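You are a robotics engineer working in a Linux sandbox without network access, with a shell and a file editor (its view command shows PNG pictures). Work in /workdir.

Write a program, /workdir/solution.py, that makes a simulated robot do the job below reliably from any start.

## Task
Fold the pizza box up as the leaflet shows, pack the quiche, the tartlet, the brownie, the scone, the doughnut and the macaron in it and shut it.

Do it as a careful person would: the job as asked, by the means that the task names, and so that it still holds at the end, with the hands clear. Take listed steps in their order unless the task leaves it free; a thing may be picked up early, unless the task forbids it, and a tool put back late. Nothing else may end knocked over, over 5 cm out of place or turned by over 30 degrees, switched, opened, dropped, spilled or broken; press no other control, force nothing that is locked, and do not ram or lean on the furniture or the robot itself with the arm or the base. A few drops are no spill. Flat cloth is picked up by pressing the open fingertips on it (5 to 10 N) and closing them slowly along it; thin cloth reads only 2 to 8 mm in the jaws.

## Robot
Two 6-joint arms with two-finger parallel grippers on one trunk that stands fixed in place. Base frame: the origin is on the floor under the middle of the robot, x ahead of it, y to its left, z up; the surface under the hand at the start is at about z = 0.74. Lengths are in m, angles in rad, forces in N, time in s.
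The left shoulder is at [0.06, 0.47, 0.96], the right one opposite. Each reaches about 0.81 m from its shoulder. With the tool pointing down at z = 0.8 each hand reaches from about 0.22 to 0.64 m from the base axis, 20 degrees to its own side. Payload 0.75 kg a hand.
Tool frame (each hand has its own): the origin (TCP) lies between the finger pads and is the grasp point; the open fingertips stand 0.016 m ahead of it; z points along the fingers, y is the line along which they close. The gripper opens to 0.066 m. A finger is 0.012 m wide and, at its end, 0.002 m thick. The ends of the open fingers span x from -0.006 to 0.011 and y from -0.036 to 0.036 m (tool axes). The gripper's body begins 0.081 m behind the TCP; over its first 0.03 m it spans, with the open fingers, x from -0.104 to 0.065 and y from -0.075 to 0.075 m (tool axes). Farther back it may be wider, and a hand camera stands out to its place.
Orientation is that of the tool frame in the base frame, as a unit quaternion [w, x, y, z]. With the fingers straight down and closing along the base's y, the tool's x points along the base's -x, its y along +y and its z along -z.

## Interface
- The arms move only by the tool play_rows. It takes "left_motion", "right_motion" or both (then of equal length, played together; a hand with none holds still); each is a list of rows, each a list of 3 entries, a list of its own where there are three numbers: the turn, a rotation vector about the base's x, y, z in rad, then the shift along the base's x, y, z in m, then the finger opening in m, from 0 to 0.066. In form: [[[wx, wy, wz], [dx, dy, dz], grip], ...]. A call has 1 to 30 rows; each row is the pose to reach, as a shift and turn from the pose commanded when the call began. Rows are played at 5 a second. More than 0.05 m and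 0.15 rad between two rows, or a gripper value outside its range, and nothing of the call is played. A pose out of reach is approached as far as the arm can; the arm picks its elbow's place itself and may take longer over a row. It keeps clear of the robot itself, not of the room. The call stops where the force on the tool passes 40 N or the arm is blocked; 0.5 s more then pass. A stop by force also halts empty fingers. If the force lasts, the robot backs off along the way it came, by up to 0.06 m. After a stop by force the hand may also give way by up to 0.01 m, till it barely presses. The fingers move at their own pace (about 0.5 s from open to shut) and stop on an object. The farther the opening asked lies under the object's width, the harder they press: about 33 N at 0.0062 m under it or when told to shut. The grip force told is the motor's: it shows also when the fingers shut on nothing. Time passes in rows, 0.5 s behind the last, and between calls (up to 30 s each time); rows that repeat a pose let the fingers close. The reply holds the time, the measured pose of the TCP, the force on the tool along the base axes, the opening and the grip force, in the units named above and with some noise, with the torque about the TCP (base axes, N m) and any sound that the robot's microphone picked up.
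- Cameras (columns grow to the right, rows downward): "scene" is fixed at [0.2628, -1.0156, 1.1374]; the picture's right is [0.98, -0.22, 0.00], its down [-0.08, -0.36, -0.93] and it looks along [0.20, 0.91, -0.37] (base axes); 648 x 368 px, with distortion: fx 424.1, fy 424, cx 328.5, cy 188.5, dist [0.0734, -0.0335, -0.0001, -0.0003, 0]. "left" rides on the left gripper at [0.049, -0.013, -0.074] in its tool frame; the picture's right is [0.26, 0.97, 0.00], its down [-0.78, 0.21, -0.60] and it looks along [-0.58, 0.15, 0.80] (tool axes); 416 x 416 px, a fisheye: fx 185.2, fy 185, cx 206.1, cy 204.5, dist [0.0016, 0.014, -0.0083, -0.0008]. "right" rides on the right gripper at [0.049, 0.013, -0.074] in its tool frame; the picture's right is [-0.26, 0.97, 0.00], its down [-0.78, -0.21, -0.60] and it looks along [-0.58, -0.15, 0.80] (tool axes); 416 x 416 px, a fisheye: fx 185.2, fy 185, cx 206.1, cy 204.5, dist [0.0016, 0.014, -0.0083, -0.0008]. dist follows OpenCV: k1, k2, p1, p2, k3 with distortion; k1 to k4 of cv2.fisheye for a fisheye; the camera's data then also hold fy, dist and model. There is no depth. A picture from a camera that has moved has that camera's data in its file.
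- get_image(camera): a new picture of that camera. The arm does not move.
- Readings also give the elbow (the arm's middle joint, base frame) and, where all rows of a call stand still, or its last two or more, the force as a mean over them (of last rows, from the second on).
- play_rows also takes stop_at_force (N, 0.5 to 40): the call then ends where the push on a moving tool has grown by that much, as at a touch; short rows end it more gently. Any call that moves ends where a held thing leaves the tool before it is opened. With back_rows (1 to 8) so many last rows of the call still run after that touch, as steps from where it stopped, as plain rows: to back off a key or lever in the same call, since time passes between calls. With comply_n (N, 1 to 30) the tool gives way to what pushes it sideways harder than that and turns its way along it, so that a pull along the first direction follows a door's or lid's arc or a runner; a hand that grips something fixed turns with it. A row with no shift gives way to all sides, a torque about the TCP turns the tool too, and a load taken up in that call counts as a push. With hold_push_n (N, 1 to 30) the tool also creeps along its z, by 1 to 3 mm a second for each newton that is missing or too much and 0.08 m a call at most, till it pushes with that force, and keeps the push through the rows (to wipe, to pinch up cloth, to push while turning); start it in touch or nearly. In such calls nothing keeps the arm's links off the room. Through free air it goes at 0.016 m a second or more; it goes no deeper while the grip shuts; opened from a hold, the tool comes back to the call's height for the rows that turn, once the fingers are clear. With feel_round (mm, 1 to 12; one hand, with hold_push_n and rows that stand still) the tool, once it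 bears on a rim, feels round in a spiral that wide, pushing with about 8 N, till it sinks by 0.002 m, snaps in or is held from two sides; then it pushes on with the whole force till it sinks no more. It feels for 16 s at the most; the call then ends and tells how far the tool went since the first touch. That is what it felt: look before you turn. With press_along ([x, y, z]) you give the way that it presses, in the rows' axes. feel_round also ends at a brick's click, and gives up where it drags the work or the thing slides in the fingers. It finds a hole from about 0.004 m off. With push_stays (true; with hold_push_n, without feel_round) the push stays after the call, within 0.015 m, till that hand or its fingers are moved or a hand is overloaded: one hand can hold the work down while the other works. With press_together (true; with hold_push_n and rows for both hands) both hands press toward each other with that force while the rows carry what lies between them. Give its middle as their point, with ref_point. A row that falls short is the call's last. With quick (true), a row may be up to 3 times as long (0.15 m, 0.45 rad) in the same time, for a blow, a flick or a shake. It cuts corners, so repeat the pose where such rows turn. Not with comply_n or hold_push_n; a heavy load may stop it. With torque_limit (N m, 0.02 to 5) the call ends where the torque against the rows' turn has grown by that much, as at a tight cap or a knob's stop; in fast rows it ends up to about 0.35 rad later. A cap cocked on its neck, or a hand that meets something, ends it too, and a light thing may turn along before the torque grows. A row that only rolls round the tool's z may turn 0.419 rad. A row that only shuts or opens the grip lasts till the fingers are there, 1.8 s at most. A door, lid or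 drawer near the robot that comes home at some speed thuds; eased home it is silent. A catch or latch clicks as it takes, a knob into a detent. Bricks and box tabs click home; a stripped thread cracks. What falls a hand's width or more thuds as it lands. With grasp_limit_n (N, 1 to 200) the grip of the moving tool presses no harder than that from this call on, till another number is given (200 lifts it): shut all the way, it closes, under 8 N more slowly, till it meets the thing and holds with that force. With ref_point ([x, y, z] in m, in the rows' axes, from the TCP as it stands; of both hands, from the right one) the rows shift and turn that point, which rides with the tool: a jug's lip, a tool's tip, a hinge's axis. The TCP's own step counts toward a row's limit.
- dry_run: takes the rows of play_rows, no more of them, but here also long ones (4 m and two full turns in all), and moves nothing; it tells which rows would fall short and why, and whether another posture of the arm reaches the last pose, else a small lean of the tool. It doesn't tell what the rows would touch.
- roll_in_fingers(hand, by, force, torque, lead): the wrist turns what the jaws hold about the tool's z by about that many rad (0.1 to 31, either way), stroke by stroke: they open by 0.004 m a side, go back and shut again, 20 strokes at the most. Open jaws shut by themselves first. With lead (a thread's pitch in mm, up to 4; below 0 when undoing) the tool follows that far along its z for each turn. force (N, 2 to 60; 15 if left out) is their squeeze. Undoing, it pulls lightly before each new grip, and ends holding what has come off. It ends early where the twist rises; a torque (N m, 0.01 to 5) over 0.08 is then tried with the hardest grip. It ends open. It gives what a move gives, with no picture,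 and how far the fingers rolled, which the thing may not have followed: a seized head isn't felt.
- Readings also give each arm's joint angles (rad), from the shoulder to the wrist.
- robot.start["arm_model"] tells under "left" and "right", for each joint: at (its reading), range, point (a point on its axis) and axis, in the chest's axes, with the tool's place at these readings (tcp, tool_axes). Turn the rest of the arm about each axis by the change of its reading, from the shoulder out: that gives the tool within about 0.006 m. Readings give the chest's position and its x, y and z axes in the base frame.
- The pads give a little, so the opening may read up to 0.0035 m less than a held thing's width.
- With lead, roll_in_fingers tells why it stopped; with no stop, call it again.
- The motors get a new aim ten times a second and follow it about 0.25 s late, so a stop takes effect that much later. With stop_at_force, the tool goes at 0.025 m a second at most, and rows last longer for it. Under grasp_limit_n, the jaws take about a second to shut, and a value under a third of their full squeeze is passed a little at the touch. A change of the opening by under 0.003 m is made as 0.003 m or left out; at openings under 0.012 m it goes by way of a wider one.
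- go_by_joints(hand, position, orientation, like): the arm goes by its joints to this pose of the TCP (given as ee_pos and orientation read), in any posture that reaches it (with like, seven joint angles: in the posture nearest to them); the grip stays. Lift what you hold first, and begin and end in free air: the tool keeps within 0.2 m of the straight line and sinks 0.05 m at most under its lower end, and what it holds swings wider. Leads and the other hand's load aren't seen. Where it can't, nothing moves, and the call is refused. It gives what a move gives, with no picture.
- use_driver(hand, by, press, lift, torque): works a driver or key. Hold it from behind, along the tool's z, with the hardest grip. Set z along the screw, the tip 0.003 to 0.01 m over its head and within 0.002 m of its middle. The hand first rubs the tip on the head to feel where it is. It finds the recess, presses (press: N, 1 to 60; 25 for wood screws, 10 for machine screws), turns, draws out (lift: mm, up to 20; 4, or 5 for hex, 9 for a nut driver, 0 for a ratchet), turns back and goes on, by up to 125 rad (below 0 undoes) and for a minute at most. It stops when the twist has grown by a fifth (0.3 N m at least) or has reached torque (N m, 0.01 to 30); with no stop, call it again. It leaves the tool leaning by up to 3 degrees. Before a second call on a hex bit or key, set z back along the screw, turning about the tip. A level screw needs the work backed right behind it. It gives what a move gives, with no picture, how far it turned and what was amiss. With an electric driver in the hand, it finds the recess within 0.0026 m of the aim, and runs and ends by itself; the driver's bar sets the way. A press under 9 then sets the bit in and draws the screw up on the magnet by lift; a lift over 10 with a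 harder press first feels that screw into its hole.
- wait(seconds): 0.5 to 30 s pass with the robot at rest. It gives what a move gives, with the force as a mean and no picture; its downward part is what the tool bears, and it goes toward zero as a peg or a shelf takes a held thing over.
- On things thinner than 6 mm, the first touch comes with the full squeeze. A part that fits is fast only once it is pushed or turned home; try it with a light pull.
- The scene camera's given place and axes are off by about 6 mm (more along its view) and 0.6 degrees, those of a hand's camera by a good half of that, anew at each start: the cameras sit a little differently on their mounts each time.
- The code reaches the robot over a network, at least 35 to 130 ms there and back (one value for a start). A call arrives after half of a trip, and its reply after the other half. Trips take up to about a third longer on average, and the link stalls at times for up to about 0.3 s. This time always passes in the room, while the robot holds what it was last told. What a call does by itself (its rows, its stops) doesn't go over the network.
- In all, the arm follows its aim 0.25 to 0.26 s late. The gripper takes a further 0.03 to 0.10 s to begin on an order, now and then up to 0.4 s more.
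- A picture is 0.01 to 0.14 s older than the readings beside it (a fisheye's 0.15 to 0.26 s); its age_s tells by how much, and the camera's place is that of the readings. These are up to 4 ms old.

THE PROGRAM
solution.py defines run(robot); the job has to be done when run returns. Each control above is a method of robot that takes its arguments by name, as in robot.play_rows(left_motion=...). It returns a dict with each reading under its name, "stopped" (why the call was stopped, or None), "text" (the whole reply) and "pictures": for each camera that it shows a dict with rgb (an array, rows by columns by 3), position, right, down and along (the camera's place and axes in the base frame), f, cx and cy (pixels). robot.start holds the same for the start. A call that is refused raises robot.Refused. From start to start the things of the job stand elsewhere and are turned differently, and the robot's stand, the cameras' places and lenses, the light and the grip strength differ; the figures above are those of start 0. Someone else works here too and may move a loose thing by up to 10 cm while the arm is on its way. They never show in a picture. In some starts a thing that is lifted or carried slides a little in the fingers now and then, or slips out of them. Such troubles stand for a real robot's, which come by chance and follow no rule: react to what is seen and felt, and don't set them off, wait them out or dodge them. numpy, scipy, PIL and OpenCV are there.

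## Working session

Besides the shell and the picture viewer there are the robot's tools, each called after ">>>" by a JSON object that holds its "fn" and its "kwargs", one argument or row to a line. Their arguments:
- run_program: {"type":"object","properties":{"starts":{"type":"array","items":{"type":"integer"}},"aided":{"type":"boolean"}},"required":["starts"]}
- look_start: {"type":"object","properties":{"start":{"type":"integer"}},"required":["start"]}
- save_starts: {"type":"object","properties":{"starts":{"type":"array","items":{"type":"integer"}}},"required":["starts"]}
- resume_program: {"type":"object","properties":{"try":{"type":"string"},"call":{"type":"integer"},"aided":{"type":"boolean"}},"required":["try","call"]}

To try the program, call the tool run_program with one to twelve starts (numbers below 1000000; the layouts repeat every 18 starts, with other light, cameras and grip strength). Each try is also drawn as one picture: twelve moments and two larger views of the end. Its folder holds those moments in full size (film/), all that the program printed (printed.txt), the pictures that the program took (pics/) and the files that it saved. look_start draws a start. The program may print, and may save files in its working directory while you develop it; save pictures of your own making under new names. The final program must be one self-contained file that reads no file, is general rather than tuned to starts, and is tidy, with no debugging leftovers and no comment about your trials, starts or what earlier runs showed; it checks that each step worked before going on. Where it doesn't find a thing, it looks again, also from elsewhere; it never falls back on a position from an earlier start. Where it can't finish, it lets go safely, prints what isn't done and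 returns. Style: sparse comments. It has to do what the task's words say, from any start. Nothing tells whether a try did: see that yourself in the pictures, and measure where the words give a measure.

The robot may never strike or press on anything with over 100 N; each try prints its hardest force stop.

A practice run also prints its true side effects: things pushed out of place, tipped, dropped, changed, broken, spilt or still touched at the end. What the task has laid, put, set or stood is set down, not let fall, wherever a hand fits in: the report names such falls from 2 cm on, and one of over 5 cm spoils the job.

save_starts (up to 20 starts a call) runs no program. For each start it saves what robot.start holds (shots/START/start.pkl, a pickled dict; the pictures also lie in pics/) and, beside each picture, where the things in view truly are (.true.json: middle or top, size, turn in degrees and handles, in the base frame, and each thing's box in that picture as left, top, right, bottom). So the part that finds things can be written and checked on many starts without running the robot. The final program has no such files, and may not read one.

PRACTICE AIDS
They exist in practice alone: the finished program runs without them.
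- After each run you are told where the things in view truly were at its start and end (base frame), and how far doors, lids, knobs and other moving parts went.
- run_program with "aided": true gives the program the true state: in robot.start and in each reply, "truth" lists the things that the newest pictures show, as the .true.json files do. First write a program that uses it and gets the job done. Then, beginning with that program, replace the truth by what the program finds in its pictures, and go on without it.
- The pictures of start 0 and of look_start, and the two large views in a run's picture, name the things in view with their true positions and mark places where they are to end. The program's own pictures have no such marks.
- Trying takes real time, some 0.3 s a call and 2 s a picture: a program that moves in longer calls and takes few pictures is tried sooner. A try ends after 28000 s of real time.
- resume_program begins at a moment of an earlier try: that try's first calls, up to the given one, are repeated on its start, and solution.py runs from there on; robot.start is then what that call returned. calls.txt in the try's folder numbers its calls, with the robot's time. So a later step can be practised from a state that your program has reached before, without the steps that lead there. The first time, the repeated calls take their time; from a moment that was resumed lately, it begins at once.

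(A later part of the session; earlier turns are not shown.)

```bash
cd /workdir && ls && ls src runs && wc -l src/*.py && cat mk.py && cat src/base.py src/model.py
```

```text
__pycache__
an1.py
an10.py
an11.py
an12.py
an2.py
an3.py
an4.py
an5.py
an6.py
an7.py
an8.py
an9.py
core.py
dv.py
fit0.pkl
fit0.py
fit1.pkl
fit1.py
geo.py
kin.py
lay.py
map1.py
mk.py
pics
runs
shots
solution.py
src
start0
t1.py
t2.py
t3.py
t4.py
t5.py
v
runs:
002_start0
003_start0
004_start0
005_start0
005_start13
005_start7
006_start0
007_start0
008_start0
009_start11
010_start15
011_start15
012_start15
013_start15
014_start15
015_start15
016_start15
017_start15
018_start15
019_start15
020_start15
021_start15
022_start15
023_start15
024_start15
025_start15
026_start15
027_start15
028_start15
029_start15
030_start15
031_start15
032_start15
033_start15

src:
arm.py
arm_v1.py
base.py
dev.py
devlog.py
e10.py
e11.py
e12.py
e13.py
e14.py
e15.py
e16.py
e17.py
e18.py
e19.py
e20.py
e21.py
exp1.py
exp2.py
exp3.py
exp4.py
exp5.py
exp6.py
exp7.py
exp8.py
exp9.py
f1.py
f2.py
f3.py
f4.py
model.py
track.py
  195 src/arm.py
  129 src/arm_v1.py
  164 src/base.py
   80 src/dev.py
   53 src/devlog.py
   11 src/e10.py
   22 src/e11.py
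    7 src/e12.py
   23 src/e13.py
   20 src/e14.py
   18 src/e15.py
   24 src/e16.py
    6 src/e17.py
   13 src/e18.py
    9 src/e19.py
    6 src/e20.py
    9 src/e21.py
   47 src/exp1.py
   45 src/exp2.py
   26 src/exp3.py
   26 src/exp4.py
   33 src/exp5.py
   29 src/exp6.py
   70 src/exp7.py
   73 src/exp8.py
   25 src/exp9.py
  121 src/f1.py
   75 src/f2.py
   87 src/f3.py
   92 src/f4.py
  101 src/model.py
  273 src/track.py
 1912 total
#!/usr/bin/env python3
import sys,glob,pickle,base64,py_compile
args=sys.argv[1:]; res=None
if '-r' in args:
    i=args.index('-r'); run,call=args[i+1],int(args[i+2]); del args[i:i+3]
    d=glob.glob(f'/workdir/runs/{run}*')[0]
    first,st=pickle.load(open(d+'/states.pkl','rb'))
    res=base64.b64encode(pickle.dumps((call,st[call]))).decode(); print(d)
src=''.join(open(f'/workdir/src/{n}.py').read() for n in ['base','model','track','arm','devlog','dev']+args)
open('/workdir/solution.py','w').write(src+f'\n\nRESUME = {res!r}\n')
py_compile.compile('/workdir/solution.py',doraise=True)
import numpy as np
import cv2
from scipy.spatial.transform import Rotation as Rot

HANDS = ('left', 'right')
SIGN = {'left': -1.0, 'right': 1.0}
SHOULDER = {'left': np.array([0.06, 0.47, 0.96]), 'right': np.array([0.06, -0.47, 0.96])}
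UPPER, BEND, FORE, HAND = 0.3059, np.arctan2(0.06, 0.3), 0.3, 0.1997
Q_LOW = np.array([-3.05, -1.81, 0.04, -3.05, -1.83, -3.05])
Q_HIGH = np.array([3.05, 1.22, 3.10, 3.05, 2.19, 3.05])
EX, EY, EZ = np.eye(3)


def vec(*a):
    return np.array(a, float)


def unit(v):
    v = np.asarray(v, float)
    return v / np.linalg.norm(v)


def rotv(w):
    return Rot.from_rotvec(w).as_matrix()


def logr(R):
    return Rot.from_matrix(R).as_rotvec()


def rx(a):
    c, s = np.cos(a), np.sin(a)
    return np.array([[1, 0, 0], [0, c, -s], [0, s, c]])


def ry(a):
    c, s = np.cos(a), np.sin(a)
    return np.array([[c, 0, s], [0, 1, 0], [-s, 0, c]])


def rz(a):
    c, s = np.cos(a), np.sin(a)
    return np.array([[c, -s, 0], [s, c, 0], [0, 0, 1]])


def frame(R=np.eye(3), p=(0, 0, 0)):
    T = np.eye(4)
    T[:3, :3], T[:3, 3] = R, p
    return T


def inv(T):
    return frame(T[:3, :3].T, -T[:3, :3].T @ T[:3, 3])


def apply(T, P):
    return np.asarray(P, float) @ T[:3, :3].T + T[:3, 3]


def wrap(a):
    return (a + np.pi) % (2 * np.pi) - np.pi


def blend(A, B, t):
    return frame(rotv(t * logr(B[:3, :3] @ A[:3, :3].T)) @ A[:3, :3], A[:3, 3] + t * (B[:3, 3] - A[:3, 3]))


def chain(hand, q):
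    """Tool pose, and a point on and the direction of each joint's axis."""
    s = SIGN[hand]
    R0 = rz(s * q[0])
    p0 = SHOULDER[hand]
    p2 = p0 + R0 @ ry(q[1] + BEND) @ EZ * UPPER
    R2 = R0 @ ry(q[1] + q[2] - np.pi / 2)
    p4 = p2 + R2[:, 0] * FORE
    R3 = R2 @ rx(s * q[3])
    R4 = R3 @ ry(q[4])
    T = frame(R4 @ rx(s * q[5]) @ ry(np.pi / 2), p4 + R4[:, 0] * HAND)
    axes = np.array([s * EZ, R0[:, 1], R0[:, 1], s * R2[:, 0], R3[:, 1], s * R4[:, 0]])
    return T, np.array([p0, p0, p2, p4, p4, p4]), axes


def fk(hand, q):
    return chain(hand, q)[0]


def jacobian(hand, q, point=None):
    T, P, A = chain(hand, q)
    return np.vstack([np.cross(A, (T[:3, 3] if point is None else point) - P).T, A.T])


def stretch(hand, T):
    return np.linalg.norm(T[:3, 3] - HAND * T[:3, 2] - SHOULDER[hand])


def ik(hand, T, near=None):
    s = SIGN[hand]
    w = T[:3, 3] - HAND * T[:3, 2] - SHOULDER[hand]
    d = min(np.linalg.norm(w), UPPER + FORE - 1e-4)
    yaw = np.arctan2(w[1], w[0])
    lean = np.arctan2(np.hypot(w[0], w[1]), w[2])
    q1 = lean - np.arccos((UPPER**2 + d * d - FORE**2) / (2 * UPPER * d)) - BEND
    q2 = np.pi - np.arccos((UPPER**2 + FORE**2 - d * d) / (2 * UPPER * FORE)) + BEND
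    M = (rz(yaw) @ ry(q1 + q2 - np.pi / 2)).T @ T[:3, :3] @ ry(-np.pi / 2)
    a, b, c = np.arctan2(M[1, 0], -M[2, 0]), np.arccos(np.clip(M[0, 0], -1, 1)), np.arctan2(M[0, 1], M[0, 2])
    if near is not None and abs(s * a - near[3]) > abs(s * wrap(a + np.pi) - near[3]):
        a, b, c = wrap(a + np.pi), -b, wrap(c + np.pi)
    q = np.array([s * yaw, q1, q2, s * a, b, s * c])
    if near is not None:
        q[5] = near[5] + wrap(q[5] - near[5])
    return q


def rays(cam, uv):
    """Unit rays of pixels, in the camera's axes."""
    x = (np.asarray(uv, float).reshape(-1, 2) - [cam['cx'], cam['cy']]) / [cam['f'], cam['fy']]
    k = cam['dist']
    if cam['model'] == 'fisheye':
        td = np.linalg.norm(x, axis=1)
        t = td.copy()
        for _ in range(8):
            t = td / (1 + k[0] * t**2 + k[1] * t**4 + k[2] * t**6 + k[3] * t**8)
        return np.c_[x * (np.sin(t) / np.maximum(td, 1e-9))[:, None], np.cos(t)]
    p = cv2.undistortPoints(x[:, None], np.eye(3), np.array(k, float))[:, 0]
    d = np.c_[p, np.ones(len(p))]
    return d / np.linalg.norm(d, axis=1)[:, None]


def pixels(cam, q):
    """Pixels of points given in the camera's axes."""
    k = cam['dist']
    if cam['model'] == 'fisheye':
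        r = np.hypot(q[:, 0], q[:, 1])
        t = np.minimum(np.arctan2(r, q[:, 2]), 1.45)
        td = t * (1 + k[0] * t**2 + k[1] * t**4 + k[2] * t**6 + k[3] * t**8)
        x = q[:, :2] * (td / np.maximum(r, 1e-12))[:, None]
    else:
        x = q[:, :2] / np.maximum(q[:, 2:], 1e-3)
        r2 = np.minimum((x**2).sum(1), 1.5)
        a, b = x[:, 0], x[:, 1]
        s = 1 + k[0] * r2 + k[1] * r2**2 + k[4] * r2**3
        x = np.c_[a * s + 2 * k[2] * a * b + k[3] * (r2 + 2 * a * a), b * s + k[2] * (r2 + 2 * b * b) + 2 * k[3] * a * b]
    return x * [cam['f'], cam['fy']] + [cam['cx'], cam['cy']]


def camera_frame(cam):
    M = np.array([cam['right'], cam['down'], cam['along']], float).T
    return frame(Rot.from_matrix(M).as_matrix(), cam['position'])


def tool_frame(reply, hand):
    w, x, y, z = reply[hand + '_orientation']
    return frame(Rot.from_quat([x, y, z, w]).as_matrix(), reply[hand + '_ee_pos'])


def joints(reply, hand):
    return np.delete(np.array(reply[hand + '_joint angles'], float), 2)


def aim(along, camera_side):
    """Tool axes from the way the fingers point and the side that the camera is on."""
    z = unit(along)
    x = unit(camera_side - z * np.dot(camera_side, z))
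    return np.array([x, np.cross(z, x), z]).T


# The box's own frame: x toward its left side, y toward its front, z up from the middle of the card.
TABLE, CARD = 0.74, 0.003


def make_panels():
    def mirrored(points):
        return points + [(-x, y) for x, y in points[::-1]]

    panels = {'base': (None, (0, 0), (1, 0), mirrored([(.0965, -.1015), (.0965, .1015)]))}
    for name, parent, at, way, half in [
            ('front', 'base', .1015, 1, [(.098, .1015), (.098, .1515)]),
            ('top', 'front', .1515, 1, [(.094, .1515), (.094, .1585)]),
            ('inner', 'top', .1585, 1, [(.0935, .1585), (.091, .2058)]),
            ('back', 'base', -.1015, -1, [(.097, -.1515), (.097, -.1015)]),
            ('lid', 'back', -.1515, -1, [(.092, -.345), (.092, -.1515)]),
            ('flap', 'lid', -.345, -1, [(.075, -.3866), (.0874, -.345)])]:
        panels[name] = (parent, (0, at), (0, way), mirrored(half))
    for s, tag in ((1, '+'), (-1, '-')):
        for name, parent, at, way, shape in [
                ('side', 'base', (.0965, 0), (1, 0), [(.0965, -.098), (.1461, -.098), (.1461, .098), (.0965, .098)]),
                ('front ear', 'side' + tag, (.12, .098), (0, 1),
                 [(.0998, .098), (.1461, .098), (.1461, .1325), (.1349, .1575), (.0998, .1575)]),
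                ('back ear', 'side' + tag, (.12, -.098), (0, -1),
                 [(.0995, -.1551), (.1344, -.1551), (.1443, -.1351), (.1443, -.098), (.0995, -.098)]),
                ('wing', 'lid', (.092, -.25), (1, 0),
                 [(.092, -.3384), (.1338, -.3217), (.1338, -.2024), (.1162, -.172), (.1, -.1587), (.092, -.155)])]:
            panels[name + tag] = (parent, (s * at[0], at[1]), (s * way[0], way[1]), [(s * x, y) for x, y in shape[::s]])
    return panels


PANELS = make_panels()
NAMES = list(PANELS)
HINGES = NAMES[1:]
CUT, HOLE, FOLD = range(3)


def lineage(name):
    return [] if name == 'base' else lineage(PANELS[name][0]) + [name]


def make_marks():
    """Points along every edge and crease: panel, kind, hinge, place, outward direction."""
    marks = []

    def add(name, kind, hinge, a, b):
        a, b = vec(*a, 0), vec(*b, 0)
        n = max(1, int(np.linalg.norm(b - a) / 0.005))
        for t in (np.arange(n) + 0.5) / n:
            marks.append((NAMES.index(name), kind, hinge, a + t * (b - a), np.cross(unit(b - a), EZ)))

    for name, (_, _, _, shape) in PANELS.items():
        near = [n for n in HINGES if n == name or PANELS[n][0] == name]
        for a, b in zip(shape, shape[1:] + shape[:1]):
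            on = [n for n in near if all(abs(np.dot(np.subtract(p, PANELS[n][1]), PANELS[n][2])) < 1e-4 for p in (a, b))]
            if on:
                add(name, FOLD, NAMES.index(on[0]), a, b)
            elif name == 'inner' and a[1] == b[1]:
                for x0, x1, y in ((.091, .073, .2058), (.068, .038, .2087), (.033, -.033, .2058),
                                  (-.038, -.068, .2087), (-.073, -.091, .2058)):
                    add(name, CUT, 0, (x0, y), (x1, y))
            else:
                add(name, CUT, 0, a, b)
    for x0, x1 in ((.035, .0715), (-.0715, -.035)):
        slot = [(x0, .092), (x0, .0973), (x1, .0973), (x1, .092)]
        for a, b in zip(slot, slot[1:] + slot[:1]):
            add('base', HOLE, 0, a, b)
    return [np.array(column) for column in zip(*marks)]


MARK_PANEL, MARK_KIND, MARK_HINGE, MARK_AT, MARK_OUT = make_marks()
MOVED_BY = np.array([[h in lineage(n) for h in HINGES] for n in NAMES])


def panel_frames(box, angles):
    """For each panel, the transform from its place in the flat blank to its place in the room."""
    frames = {'base': box}
    for name in HINGES:
        parent, at, way, _ = PANELS[name]
        R = rotv(np.cross(vec(*way, 0), EZ) * angles[name])
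        frames[name] = frames[parent] @ frame(R, vec(*at, 0) - R @ vec(*at, 0))
    return frames


def first_hit(frames, eye, directions, skip=None):
    """Distance along each ray to the nearest panel."""
    best = np.full(len(directions), np.inf)
    for k, name in enumerate(NAMES):
        back = inv(frames[name])
        o, d = apply(back, eye), directions @ back[:3, :3].T
        t = (np.sign(o[2]) * CARD / 2 - o[2]) / np.where(np.abs(d[:, 2]) < 1e-9, 1e-9, d[:, 2])
        p = o[:2] + d[:, :2] * t[:, None]
        shape = np.array(PANELS[name][3])
        side = np.roll(shape, -1, 0) - shape
        across = side[:, 0] * (p[:, 1:] - shape[:, 1]) - side[:, 1] * (p[:, :1] - shape[:, 0])
        inside = (t > 0) & (across > 0).all(1)
        if skip is not None:
            inside &= skip != k
        best[inside] = np.minimum(best, t)[inside]
    return best
```

```bash
cd /workdir && cat src/track.py src/arm.py
```

```text
MOUNT = {h: frame(Rot.from_matrix([[-s * .2556, -.7758, -.5768], [.9667, -s * .205, -s * .1528],
                                   [0, -.5967, .8024]]).as_matrix(), (.0488, s * .0128, -.0732))
         for h, s in SIGN.items()}
OPEN, TIP = 0.066, vec(0.0034, 0, 0.016)
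PLAY = vec(5, 2, 4, 5, 5, 7) * 1e-3
LOCAL = vec(4, 3, 5, 8, 8, 8) * 1e-3


def sample(image, uv, order=1):
    uv = uv.astype(np.float32)
    flat = uv.reshape(len(uv), -1, 2)
    return cv2.remap(image, flat[..., 0], flat[..., 1], order).reshape(uv.shape[:-1] + image.shape[2:])


def peak(values, steps):
    j = values[:, 1:-1].argmax(1) + 1
    i = np.arange(len(j))
    a, b, c = values[i, j - 1], values[i, j], values[i, j + 1]
    shift = np.clip(0.5 * (a - c) / np.minimum(a - 2 * b + c, -1e-6), -1, 1)
    return steps[j] + shift * (steps[1] - steps[0]), np.where((b >= a) & (b >= c), b, 0)


class View:
    """A picture, with the arm's readings that go with it."""

    def __init__(self, cam, hand, q=None, way=None, read=None):
        self.cam, self.hand, self.q, self.way, self.read = cam, hand, q, way, read
        rgb = cam['rgb'].astype(np.float32)
        self.rgb = rgb
        bright = rgb.mean(2)
        grey = (bright > 0.5 * np.percentile(bright, 90)) & (rgb.max(2) < 250)
        grey &= np.abs(np.log((rgb[..., 0] + 1) / (rgb[..., 2] + 1))) < 0.27
        grey &= np.abs(np.log((2 * rgb[..., 1] + 1) / (rgb[..., 0] + rgb[..., 2] + 1))) < 0.08
        white = np.median(rgb[grey] / bright[grey, None], 0) if grey.sum() > 300 else np.ones(3)
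        self.rgb = rgb = cv2.GaussianBlur(rgb / white.astype(np.float32), (0, 0), 0.7)
        self.brown = rgb[..., 0] - rgb[..., 2]
        self.bright = rgb.mean(2)
        self.chroma = self.brown / (rgb[..., 0] + rgb[..., 2] + 12)
        dark = ((self.bright < 105) & (self.chroma < 0.075)).astype(np.uint8)
        self.robot = cv2.dilate(cv2.morphologyEx(dark, cv2.MORPH_OPEN, np.ones((5, 5))), np.ones((7, 7)))
        y, x = np.indices(dark.shape)
        self.robot[[0, -1]] = self.robot[:, [0, -1]] = 1
        if hand in HANDS:
            self.robot[np.hypot(x - cam['cx'], y - cam['cy']) > 195] = 1

    def clear(self, uv):
        h, w = self.robot.shape
        inside = (uv > 0).all(-1) & (uv[..., 0] < w - 1) & (uv[..., 1] < h - 1)
        return inside & (sample(self.robot, uv, 0) == 0)

    def project(self, C, points):
        return pixels(self.cam, (points - C[:3, 3]) @ C[:3, :3])

    def normals(self, C, points, along, out):
        """Pixels, the edges' outward normals in the picture, and pixels per metre of a shift."""
        uv = self.project(C, points)
        J = np.stack([(self.project(C, points + e * 1e-4) - uv) / 1e-4 for e in np.eye(3)], 2)
        t = np.einsum('nij,nj->ni', J, along)
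        n = np.c_[-t[:, 1], t[:, 0]] / (np.linalg.norm(t, axis=1)[:, None] + 1e-9)
        grad = np.einsum('ni,nij->nj', n, J)
        flip = np.where((grad * out).sum(1) < 0, -1, 1)[:, None]
        return uv, n * flip, grad * flip, t

    def profile(self, image, uv, n, t, steps):
        spread = t[:, None, None] * vec(-0.0016, 0, 0.0016)[:, None]
        return sample(image, uv[:, None, None] + steps[:, None, None] * n[:, None, None] + spread).mean(2)


class World:
    """Kalman filter over the box's pose, its creases, and the errors of both arms and their cameras."""

    def __init__(self):
        sizes = [('box', vec(.1, .1, .5)), ('angles', np.full(len(HINGES), 1e-3)), ('scene', vec(.008, .008, .008, .005, .005, .008))]
        for h in HANDS:
            sizes += [(h + 'offset', vec(.03, .012, .02, .05, .05, .05)), (h + 'local', LOCAL), (h + 'play', PLAY / 2),
                      (h + 'mount', vec(.004, .004, .004, .003, .003, .003))]
        ends = np.cumsum([len(s) for _, s in sizes])
        self.at = {name: np.arange(e - len(s), e) for (name, s), e in zip(sizes, ends)}
        self.x = np.zeros(ends[-1])
        self.P = np.diag(np.concatenate([s for _, s in sizes])**2)
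        self.anchor = {h: np.zeros(6) for h in HANDS}
        for h in HANDS:
            self.x[self.at[h + 'play']] = PLAY

    def get(self, name):
        return self.x[self.at[name]]

    @property
    def box(self):
        x, y, yaw = self.get('box')
        return frame(rz(yaw), (x, y, TABLE + CARD / 2))

    @property
    def angles(self):
        return dict(zip(HINGES, self.get('angles')))

    def frames(self, **changed):
        return panel_frames(self.box, {**self.angles, **changed})

    def forget(self, index, value, spread):
        self.x[index] = value
        self.P[index, :] = self.P[:, index] = 0
        self.P[index, index] = np.square(spread)

    def set_angle(self, name, value, spread=0.15):
        self.forget(self.at['angles'][HINGES.index(name)], value, spread)

    def loosen(self, shift=0.003, turn=0.015):
        i = self.at['box']
        self.P[i, i] += vec(shift, shift, turn)**2

    def memory(self, hand, q):
        return np.exp(-np.linalg.norm((q - self.anchor[hand]) * [1, 1, 1, .5, .5, .3]) / 0.7)

    def error(self, hand, q, way):
        """True joint angles less those read."""
        return self.get(hand + 'offset') + self.get(hand + 'local') * self.memory(hand, q) - self.get(hand + 'play') * way

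    def tool(self, hand, q, way, read):
        return fk(hand, q + self.error(hand, q, way)) @ inv(fk(hand, q)) @ read

    def arrive(self, hand, q):
        a, i = self.memory(hand, q), self.at[hand + 'local']
        self.x[i] *= a
        self.P[i, :] *= a
        self.P[:, i] *= a
        self.P[i, i] += (1 - a * a) * LOCAL**2 + 0.0007**2
        self.anchor[hand] = q

    def mount(self, hand):
        m = self.get(hand + 'mount')
        return MOUNT[hand] @ frame(rotv(m[:3]), m[3:])

    def camera(self, view):
        if view.hand == 'scene':
            m = self.get('scene')
            return camera_frame(view.cam) @ frame(rotv(m[:3]), m[3:])
        return self.tool(view.hand, view.q, view.way, view.read) @ self.mount(view.hand)

    def arm_rows(self, H, hand, q, way, points, grad):
        """How a measurement grad . point changes with the joint errors, for points that ride on the hand."""
        _, on, axes = chain(hand, q + self.error(hand, q, way))
        lever = np.stack([(np.cross(a, points - p) * grad).sum(1) for p, a in zip(on, axes)], 1)
        H[:, self.at[hand + 'offset']] = H[:, self.at[hand + 'local']] = lever
        H[:, self.at[hand + 'play']] = -lever * way

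    def camera_rows(self, view, C, points, grad):
        H = np.zeros((len(points), len(self.x)))
        if view.hand != 'scene':
            self.arm_rows(H, view.hand, view.q, view.way, points, -grad)
        i = self.at['scene' if view.hand == 'scene' else view.hand + 'mount']
        H[:, i] = -np.c_[np.cross(points - C[:3, 3], grad) @ C[:3, :3], grad @ C[:3, :3]]
        return H

    def update(self, measure, rounds):
        """Iterated robust update; measure(k) gives residuals, their rows and their spread."""
        x0, info = self.x.copy(), np.linalg.inv(self.P)
        for k in range(rounds):
            r, H, sigma, scale = measure(k)
            step = np.zeros(len(x0))
            for _ in range(4):
                w = 1 / sigma**2 / (1 + ((r - H @ step) / scale)**2)
                A = info + H.T @ (H * w[:, None])
                step = np.linalg.solve(A, H.T @ (w * r) - info @ (self.x - x0))
            self.x = self.x + step
        self.P = np.linalg.inv(A)

    def marks(self, view, frames):
        """The edges and creases that this picture should show."""
        C = self.camera(view)
        eye = C[:3, 3]
        T = np.array([frames[n] for n in NAMES])[MARK_PANEL]
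        up, out = T[:, :3, 2], np.einsum('nij,nj->ni', T[:, :3, :3], MARK_OUT)
        points = np.einsum('nij,nj->ni', T[:, :3, :3], MARK_AT) + T[:, :3, 3]
        face = np.sign(((eye - points) * up).sum(1))
        points = points + up * face[:, None] * CARD / 2
        uv, n, grad, t = view.normals(C, points, np.cross(up, out), out)
        far = np.linalg.norm(points - eye, axis=1)
        sight = (points - eye) / far[:, None]
        ok = view.clear(uv) & (sight @ C[:3, 2] > 0.3) & (first_hit(frames, eye, sight, MARK_PANEL) > far - 0.004)
        ok &= ((grad * out).sum(1) > 150) & (np.abs((sight * up).sum(1)) > 0.12)
        free = np.isinf(first_hit(frames, eye, rays(view.cam, uv + 2.5 * n) @ C[:3, :3].T))
        rim = -(grad * up).sum(1) * face * CARD > 1.0
        bend = np.array([0] + [np.arccos(min(1, frames[h][:3, 2] @ frames[PANELS[h][0]][:3, 2])) for h in HINGES])[MARK_HINGE]
        crease = (MARK_KIND == FOLD) & (bend < 0.1) & (MARK_PANEL == MARK_HINGE) & (face > 0)
        crease &= ~np.isin(MARK_HINGE, [NAMES.index('top'), NAMES.index('inner'), NAMES.index('front')])
        ok &= (MARK_KIND == HOLE) | crease | free & ((MARK_KIND == CUT) | (bend > 0.5)) | (MARK_KIND == CUT) & rim
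        return C, [a[ok] for a in (MARK_PANEL, points, uv, n, grad, t, crease)]

    def edges(self, view, frames, reach):
        C, (panel, points, uv, n, grad, t, crease) = self.marks(view, frames)
        if len(uv) < 3:
            return np.zeros(0), np.zeros((0, len(self.x))), np.zeros(0, bool), panel, crease
        H = self.camera_rows(view, C, points, grad)
        H[:, self.at['box']] = np.c_[grad[:, :2], np.cross(points - self.box[:3, 3], grad)[:, 2]]
        for k, name in enumerate(HINGES):
            _, at, way, _ = PANELS[name]
            axis = frames[name][:3, :3] @ np.cross(vec(*way, 0), EZ)
            H[:, self.at['angles'][k]] = MOVED_BY[panel, k] * (np.cross(axis, points - apply(frames[name], vec(*at, 0))) * grad).sum(1)
        radius = np.clip(2 + 2.5 * np.sqrt(((H @ self.P) * H).sum(1)), 2.5, reach)
        steps = np.arange(-np.ceil(radius.max()) - 4.5, np.ceil(radius.max()) + 4.6, 0.5)
        brown = view.profile(view.brown, uv, n, t, steps)
        bright = view.profile(view.bright, uv, n, t, steps)
        drop = (brown[:, 7:-9] - brown[:, 9:-7]) / (0.5 * brown[:, 4:-12].clip(0) + 25)
        dip = (0.5 * (bright[:, :-16] + bright[:, 16:]) + np.minimum(bright[:, :-16], bright[:, 16:])) / 1.5
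        dip = (dip * 0.75 - bright[:, 8:-8]) / (bright[:, 8:-8] + 20) * 4
        steps = steps[8:-8]
        strength = np.where(crease[:, None], dip, drop) * (1 - 0.4 * (steps / radius[:, None])**2)
        r, best = peak(np.where(np.abs(steps) <= radius[:, None] + 0.5, strength, 0), steps)
        found = (best > 0.09) & view.clear(uv + r[:, None] * n) & ~(crease & (radius > 6))
        self.debug = (uv, n, r, found)
        return r, H, found, panel, crease

    def see(self, view, reach=20):
        """Refine everything from a picture; gives the share of the expected edges that were found in place."""
        if view.hand != 'scene':
            self.arrive(view.hand, view.q)
        reaches = [reach]
        while reaches[-1] > 3:
            reaches.append(max(3, reaches[-1] * 0.6))
        reaches.append(3)

        def measure(k):
            r, H, found, _, crease = self.edges(view, self.frames(), reaches[k])
            return r[found], H[found], np.where(crease[found], 1.8, 1.2), max(0.6, reaches[k] / 5)

        self.update(measure, len(reaches))
        return self.agreement(view)

    def agreement(self, view, names=NAMES, **changed):
        r, _, found, panel, crease = self.edges(view, self.frames(**changed), 3)
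        mine = np.isin(panel, [NAMES.index(n) for n in names]) & ~crease
        return (found & mine & (np.abs(r) < 1.5)).sum(), mine.sum()

    def see_fingers(self, view, width):
        """Find where the camera sits on its hand from the outline of the fingertips."""
        points, along, out = [], [], []
        for s in (-1, 1):
            a, b = vec(.0083, s * width / 2, .016), vec(-.0015, s * width / 2, .016)
            points += [a + (b - a) * t for t in (.2, .35, .5, .65, .8)]
            along, out = along + [EX] * 5, out + [EZ] * 5
            for t in np.linspace(.002, .026, 7):
                d, e = vec(.2046, s * .4148, -1), vec(-.35, s * .0945, -1)
                points += [a + d * t + vec(0, s * .0021, 0), b + e * t]
                along, out = along + [d, e], out + [EX, -EX]
        points, along, out = np.array(points), np.array(along), np.array(out)
        i = self.at[view.hand + 'mount']
        level = np.log(view.bright + 20)
        C = self.mount(view.hand)
        uv, n, grad, t = view.normals(C, points, along, out)
        grid = np.arange(-2.8, 2.81, 0.2)
        shifts = np.stack(np.meshgrid(grid, grid, grid[::2]), -1).reshape(-1, 3) * np.sqrt(np.diag(self.P)[i[3:]])
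        at = uv + (-shifts @ (grad @ C[:3, :3]).T)[..., None] * n
        score = np.clip(sample(level, at + 1.5 * n) - sample(level, at - 1.5 * n), -0.1, 0.35).mean(1)
        if score.max() < 0.2:
            return False
        start = shifts[score.argmax()]

        def measure(k):
            C = self.mount(view.hand)
            uv, n, grad, t = view.normals(C, points, along, out)
            H = np.zeros((len(points), len(self.x)))
            H[:, i] = -np.c_[np.cross(points - C[:3, 3], grad) @ C[:3, :3], grad @ C[:3, :3]]
            guess = H[:, i[3:]] @ start * (k == 0)
            steps = np.arange(-3.5, 3.6, 0.5)
            v = view.profile(view.bright, uv + guess[:, None] * n, n, t * 0.5, steps)
            r, best = peak(v[:, 2:] - v[:, :-2], steps[1:-1])
            return (r + guess)[best > 10], H[best > 10], 1.0, 3.0 if k == 0 else 0.7

        self.update(measure, 4)
        return True


STIFFNESS = vec(108, 312, 212, 67, 138, 31)
FRICTION = vec(4.5, 11.7, 6.5, 2.8, 3, 4) * 1e-3
SCATTER = vec(1.3, 1.3, 2.2, 3, 3.5, 3.5) * 1e-3
SLACK = vec(1.2, 1.2, 2, 3, 3, 3) * 1e-3
DECK = (0.182, 0.84)


class Trouble(Exception):
    pass


def sag(hand, q):
    T, on, axes = chain(hand, q)
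    return (np.cross(T[:3, 3] - 0.1 * T[:3, 2] - on, EZ) * axes).sum(1) * vec(0, .044, .04, .09, .06, 0)


def held(R, point, local=TIP):
    """The tool pose with these axes that has the tool's point `local` at `point`."""
    return frame(R, point - R @ local)


def raised(T, height):
    return frame(T[:3, :3], T[:3, 3] + height * EZ)


HULL = np.array([(0, .036, .016), (0, -.036, .016), (.065, 0, -.075), (-.104, 0, -.085), (0, .055, -.04), (0, -.055, -.04),
                 (0, .075, -.081), (0, -.075, -.081)])


def strain(hand, poses):
    """How awkward the worst stretch of this path is; over 1 it can't be played."""
    path = poses[:1] + [T for A, B in zip(poses, poses[1:]) for T in line(A, B, 0.05, 0.2)]
    worst, q = 0, None
    for T in path:
        last, q = q, ik(hand, T, q)
        hull = apply(T, HULL)
        worst = max(worst, (stretch(hand, T) - 0.53) / 0.06, (0.4 - np.minimum(q - Q_LOW, Q_HIGH - q).min()) / 0.3,
                    1 - np.maximum(hull[:, 0] - DECK[0], hull[:, 2] - DECK[1]).min() / 0.015,
                    (0.5 - q[4]) / 0.4 if last is None else (np.abs(q - last).max() - 0.25) / 0.5)
    return worst


class Arm:
    """Turns true tool poses into commands, allowing for sag, friction, play and the force to be put on."""

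    def __init__(self, hand, world, reply):
        self.hand, self.world = hand, world
        self.way, self.grip, self.extra = np.zeros(6), OPEN, np.zeros(6)
        self.lag = np.c_[np.zeros(6), FRICTION]
        self.doubt = np.array([np.diag([0.004**2, (0.25 * f)**2]) for f in FRICTION])
        self.take(reply)
        self.resync(fk(hand, self.q + sag(hand, self.q)))

    def take(self, reply):
        self.read = tool_frame(reply, self.hand)
        self.q = joints(reply, self.hand)
        if stretch(self.hand, self.read) < 0.59 and abs(self.q[4]) > 0.3:
            self.q = ik(self.hand, self.read, self.q)
        self.width = reply[self.hand + '_grip_width']
        self.squeeze = reply[self.hand + '_finger_force']
        self.force = np.array(reply.get(self.hand + '_mean force', reply[self.hand + '_wrist_force']))

    def resync(self, command):
        self.command, self.goal, self.wanted, self.load = command, self.pose, self.q.copy(), np.zeros(6)
        self.doubt[:, 0, 0] += 0.006**2

    @property
    def pose(self):
        return self.world.tool(self.hand, self.q, self.way, self.read)

    def plan(self, poses, loads):
        """For each pose: the command, and what the joints should then read."""
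        rows, way = [], self.way
        wanted = self.wanted if self.load.any() or self.extra.any() else self.q
        active = np.full(6, self.extra.any())
        for T, load in zip(poses, loads):
            q = ik(self.hand, T, wanted)
            step = q - self.world.error(self.hand, q, way) - wanted
            moves = (step * way > 0) & (active | (np.abs(step) > SLACK / 2)) | (np.abs(step) > SLACK * np.where(active, 0.5, 1.5))
            way, active = np.where(moves, np.sign(step), way), active | moves
            wanted = np.where(moves, q - self.world.error(self.hand, q, way), wanted)
            push = jacobian(self.hand, q).T @ load / STIFFNESS
            aimed = wanted + sag(self.hand, wanted) + self.lag[:, 0] + self.lag[:, 1] * way * active + push + self.extra
            rows.append((fk(self.hand, aimed), way, wanted, T, load))
        return rows

    def learn(self, before):
        """After a move through free air: how far each joint rests behind its command."""
        behind = ik(self.hand, self.command, self.q) - self.q - sag(self.hand, self.q)
        self.doubt[:, 0, 0] += min(0.005 * np.linalg.norm(self.q - before), 0.004)**2
        for j in np.flatnonzero(np.abs(self.q - before) > 0.004):
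            h = vec(1, self.way[j])
            spread = h @ self.doubt[j] @ h + SCATTER[j]**2
            gain = self.doubt[j] @ h / spread
            self.lag[j] += gain * np.clip(behind[j] - h @ self.lag[j], -3 * spread**0.5, 3 * spread**0.5)
            self.doubt[j] -= np.outer(gain, h @ self.doubt[j])


def line(A, B, step=0.03, turn=0.1):
    n = int(max(np.linalg.norm(B[:3, 3] - A[:3, 3]) / step, np.linalg.norm(logr(B[:3, :3] @ A[:3, :3].T)) / turn)) + 1
    return [blend(A, B, k / n) for k in range(1, n + 1)]


def wrench(T, force, at=TIP):
    return np.r_[force, np.cross(T[:3, :3] @ at, force)]


class Body:
    def __init__(self, robot):
        self.robot, self.world = robot, World()
        self.arm = {h: Arm(h, self.world, robot.start) for h in HANDS}
        self.sounds = []

    def take(self, reply):
        for arm in self.arm.values():
            arm.take(reply)
        self.sounds += [str(v) for k, v in reply.items() if 'sound' in k or 'hear' in k]

    def play(self, hand, poses, grips=None, loads=None, free=False, firm=0.0, **options):
        """Move a hand through true poses, with an opening and a push for each or for all."""
        arm, n = self.arm[hand], len(poses)
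        grips = np.broadcast_to(arm.grip if grips is None else grips, n).clip(0, OPEN)
        rows, last = [], arm.command
        arm.extra = np.clip(arm.extra + firm * (arm.wanted - arm.q), -0.08, 0.08) if firm else np.zeros(6)
        for row, grip in zip(arm.plan(poses, np.broadcast_to(0.0 if loads is None else loads, (n, 6))), grips):
            rows += [((C, *row[1:]), grip) for C in line(last, row[0], 0.048, 0.145)]
            last = row[0]
        for first in range(0, len(rows), 30):
            part, A, before = rows[first:first + 30], arm.command, arm.q
            motion = [[logr(C[:3, :3] @ A[:3, :3].T).tolist(), (C[:3, 3] - A[:3, 3]).tolist(), float(g)] for (C, *_), g in part]
            reply = self.robot.play_rows(**{hand + '_motion': motion}, **options)
            self.take(reply)
            (arm.command, arm.way, arm.wanted, arm.goal, arm.load), arm.grip = part[-1]
            short = [v for k, v in reply.items() if 'out of reach' in k]
            if reply['stopped'] or short:
                print('stopped:', reply['stopped'], *short)
                arm.resync(arm.read)
                return False
        if free:
            arm.learn(before)
        return True

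    def move(self, hand, T, grip=None, step=0.03, exact=None, **options):
        """A straight move through free air; with `exact`, the fingertips end within about that of their place."""
        arm = self.arm[hand]
        poses = line(arm.goal, T, step)
        if exact and len(poses) > 1:
            poses.insert(-1, blend(poses[-2], T, 0.75))
        if not self.play(hand, poses, grip, free=True, **options):
            return False
        for _ in range(2 if exact else 0):
            if self.miss(hand) > exact:
                self.play(hand, [T], free=True)
        return True

    def miss(self, hand):
        arm = self.arm[hand]
        tips = [TIP + s * arm.width / 2 * EY for s in (-1, 1)]
        return np.linalg.norm(apply(arm.pose, tips) - apply(arm.goal, tips), axis=1).max()

    def travel(self, hand, T, grip=None, height=0.11, **options):
        """Up to a height over the table, across by the joints, and down to T."""
        arm = self.arm[hand]
        A, B = [raised(X, max(0, TABLE + height - X[2, 3])) for X in (arm.goal, T)]
        qa, qb = ik(hand, A, arm.q), ik(hand, B)
        if np.abs(qb - qa).max() < 0.5 and np.linalg.norm(B[:3, 3] - A[:3, 3]) < 0.04:
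            return self.move(hand, T, grip, **options)
        sink = min(A[2, 3], B[2, 3]) - min(fk(hand, qa + (qb - qa) * t)[2, 3] for t in np.linspace(0, 1, 9))
        A, B = raised(A, sink), raised(B, sink)
        if A[2, 3] > arm.goal[2, 3] + 0.005:
            self.move(hand, A)
        self.jump(hand, B)
        return self.move(hand, T, grip, **options)

    def jump(self, hand, T):
        """Go by the joints, which also makes the commanded pose known again."""
        arm = self.arm[hand]
        q = ik(hand, T) - self.world.error(hand, ik(hand, T), 0)
        q = q + sag(hand, q)
        C, before = fk(hand, q), arm.q
        x, y, z, w = Rot.from_matrix(C[:3, :3]).as_quat()
        self.take(self.robot.go_by_joints(hand=hand, position=C[:3, 3].tolist(), orientation=[w, x, y, z],
                                          like=np.insert(q, 2, 0).tolist()))
        arm.way = np.where(np.abs(arm.q - before) > 0.01, np.sign(arm.q - before), arm.way)
        arm.command, arm.goal, arm.wanted, arm.load = C, arm.pose, arm.q, np.zeros(6)
        arm.learn(before)

    def picture(self, camera):
        cam = self.robot.get_image(camera=camera)['pictures'][camera]
        if camera == 'scene':
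            return View(cam, camera)
        arm = self.arm[camera]
        return View(cam, camera, arm.q, arm.way, arm.read)
```

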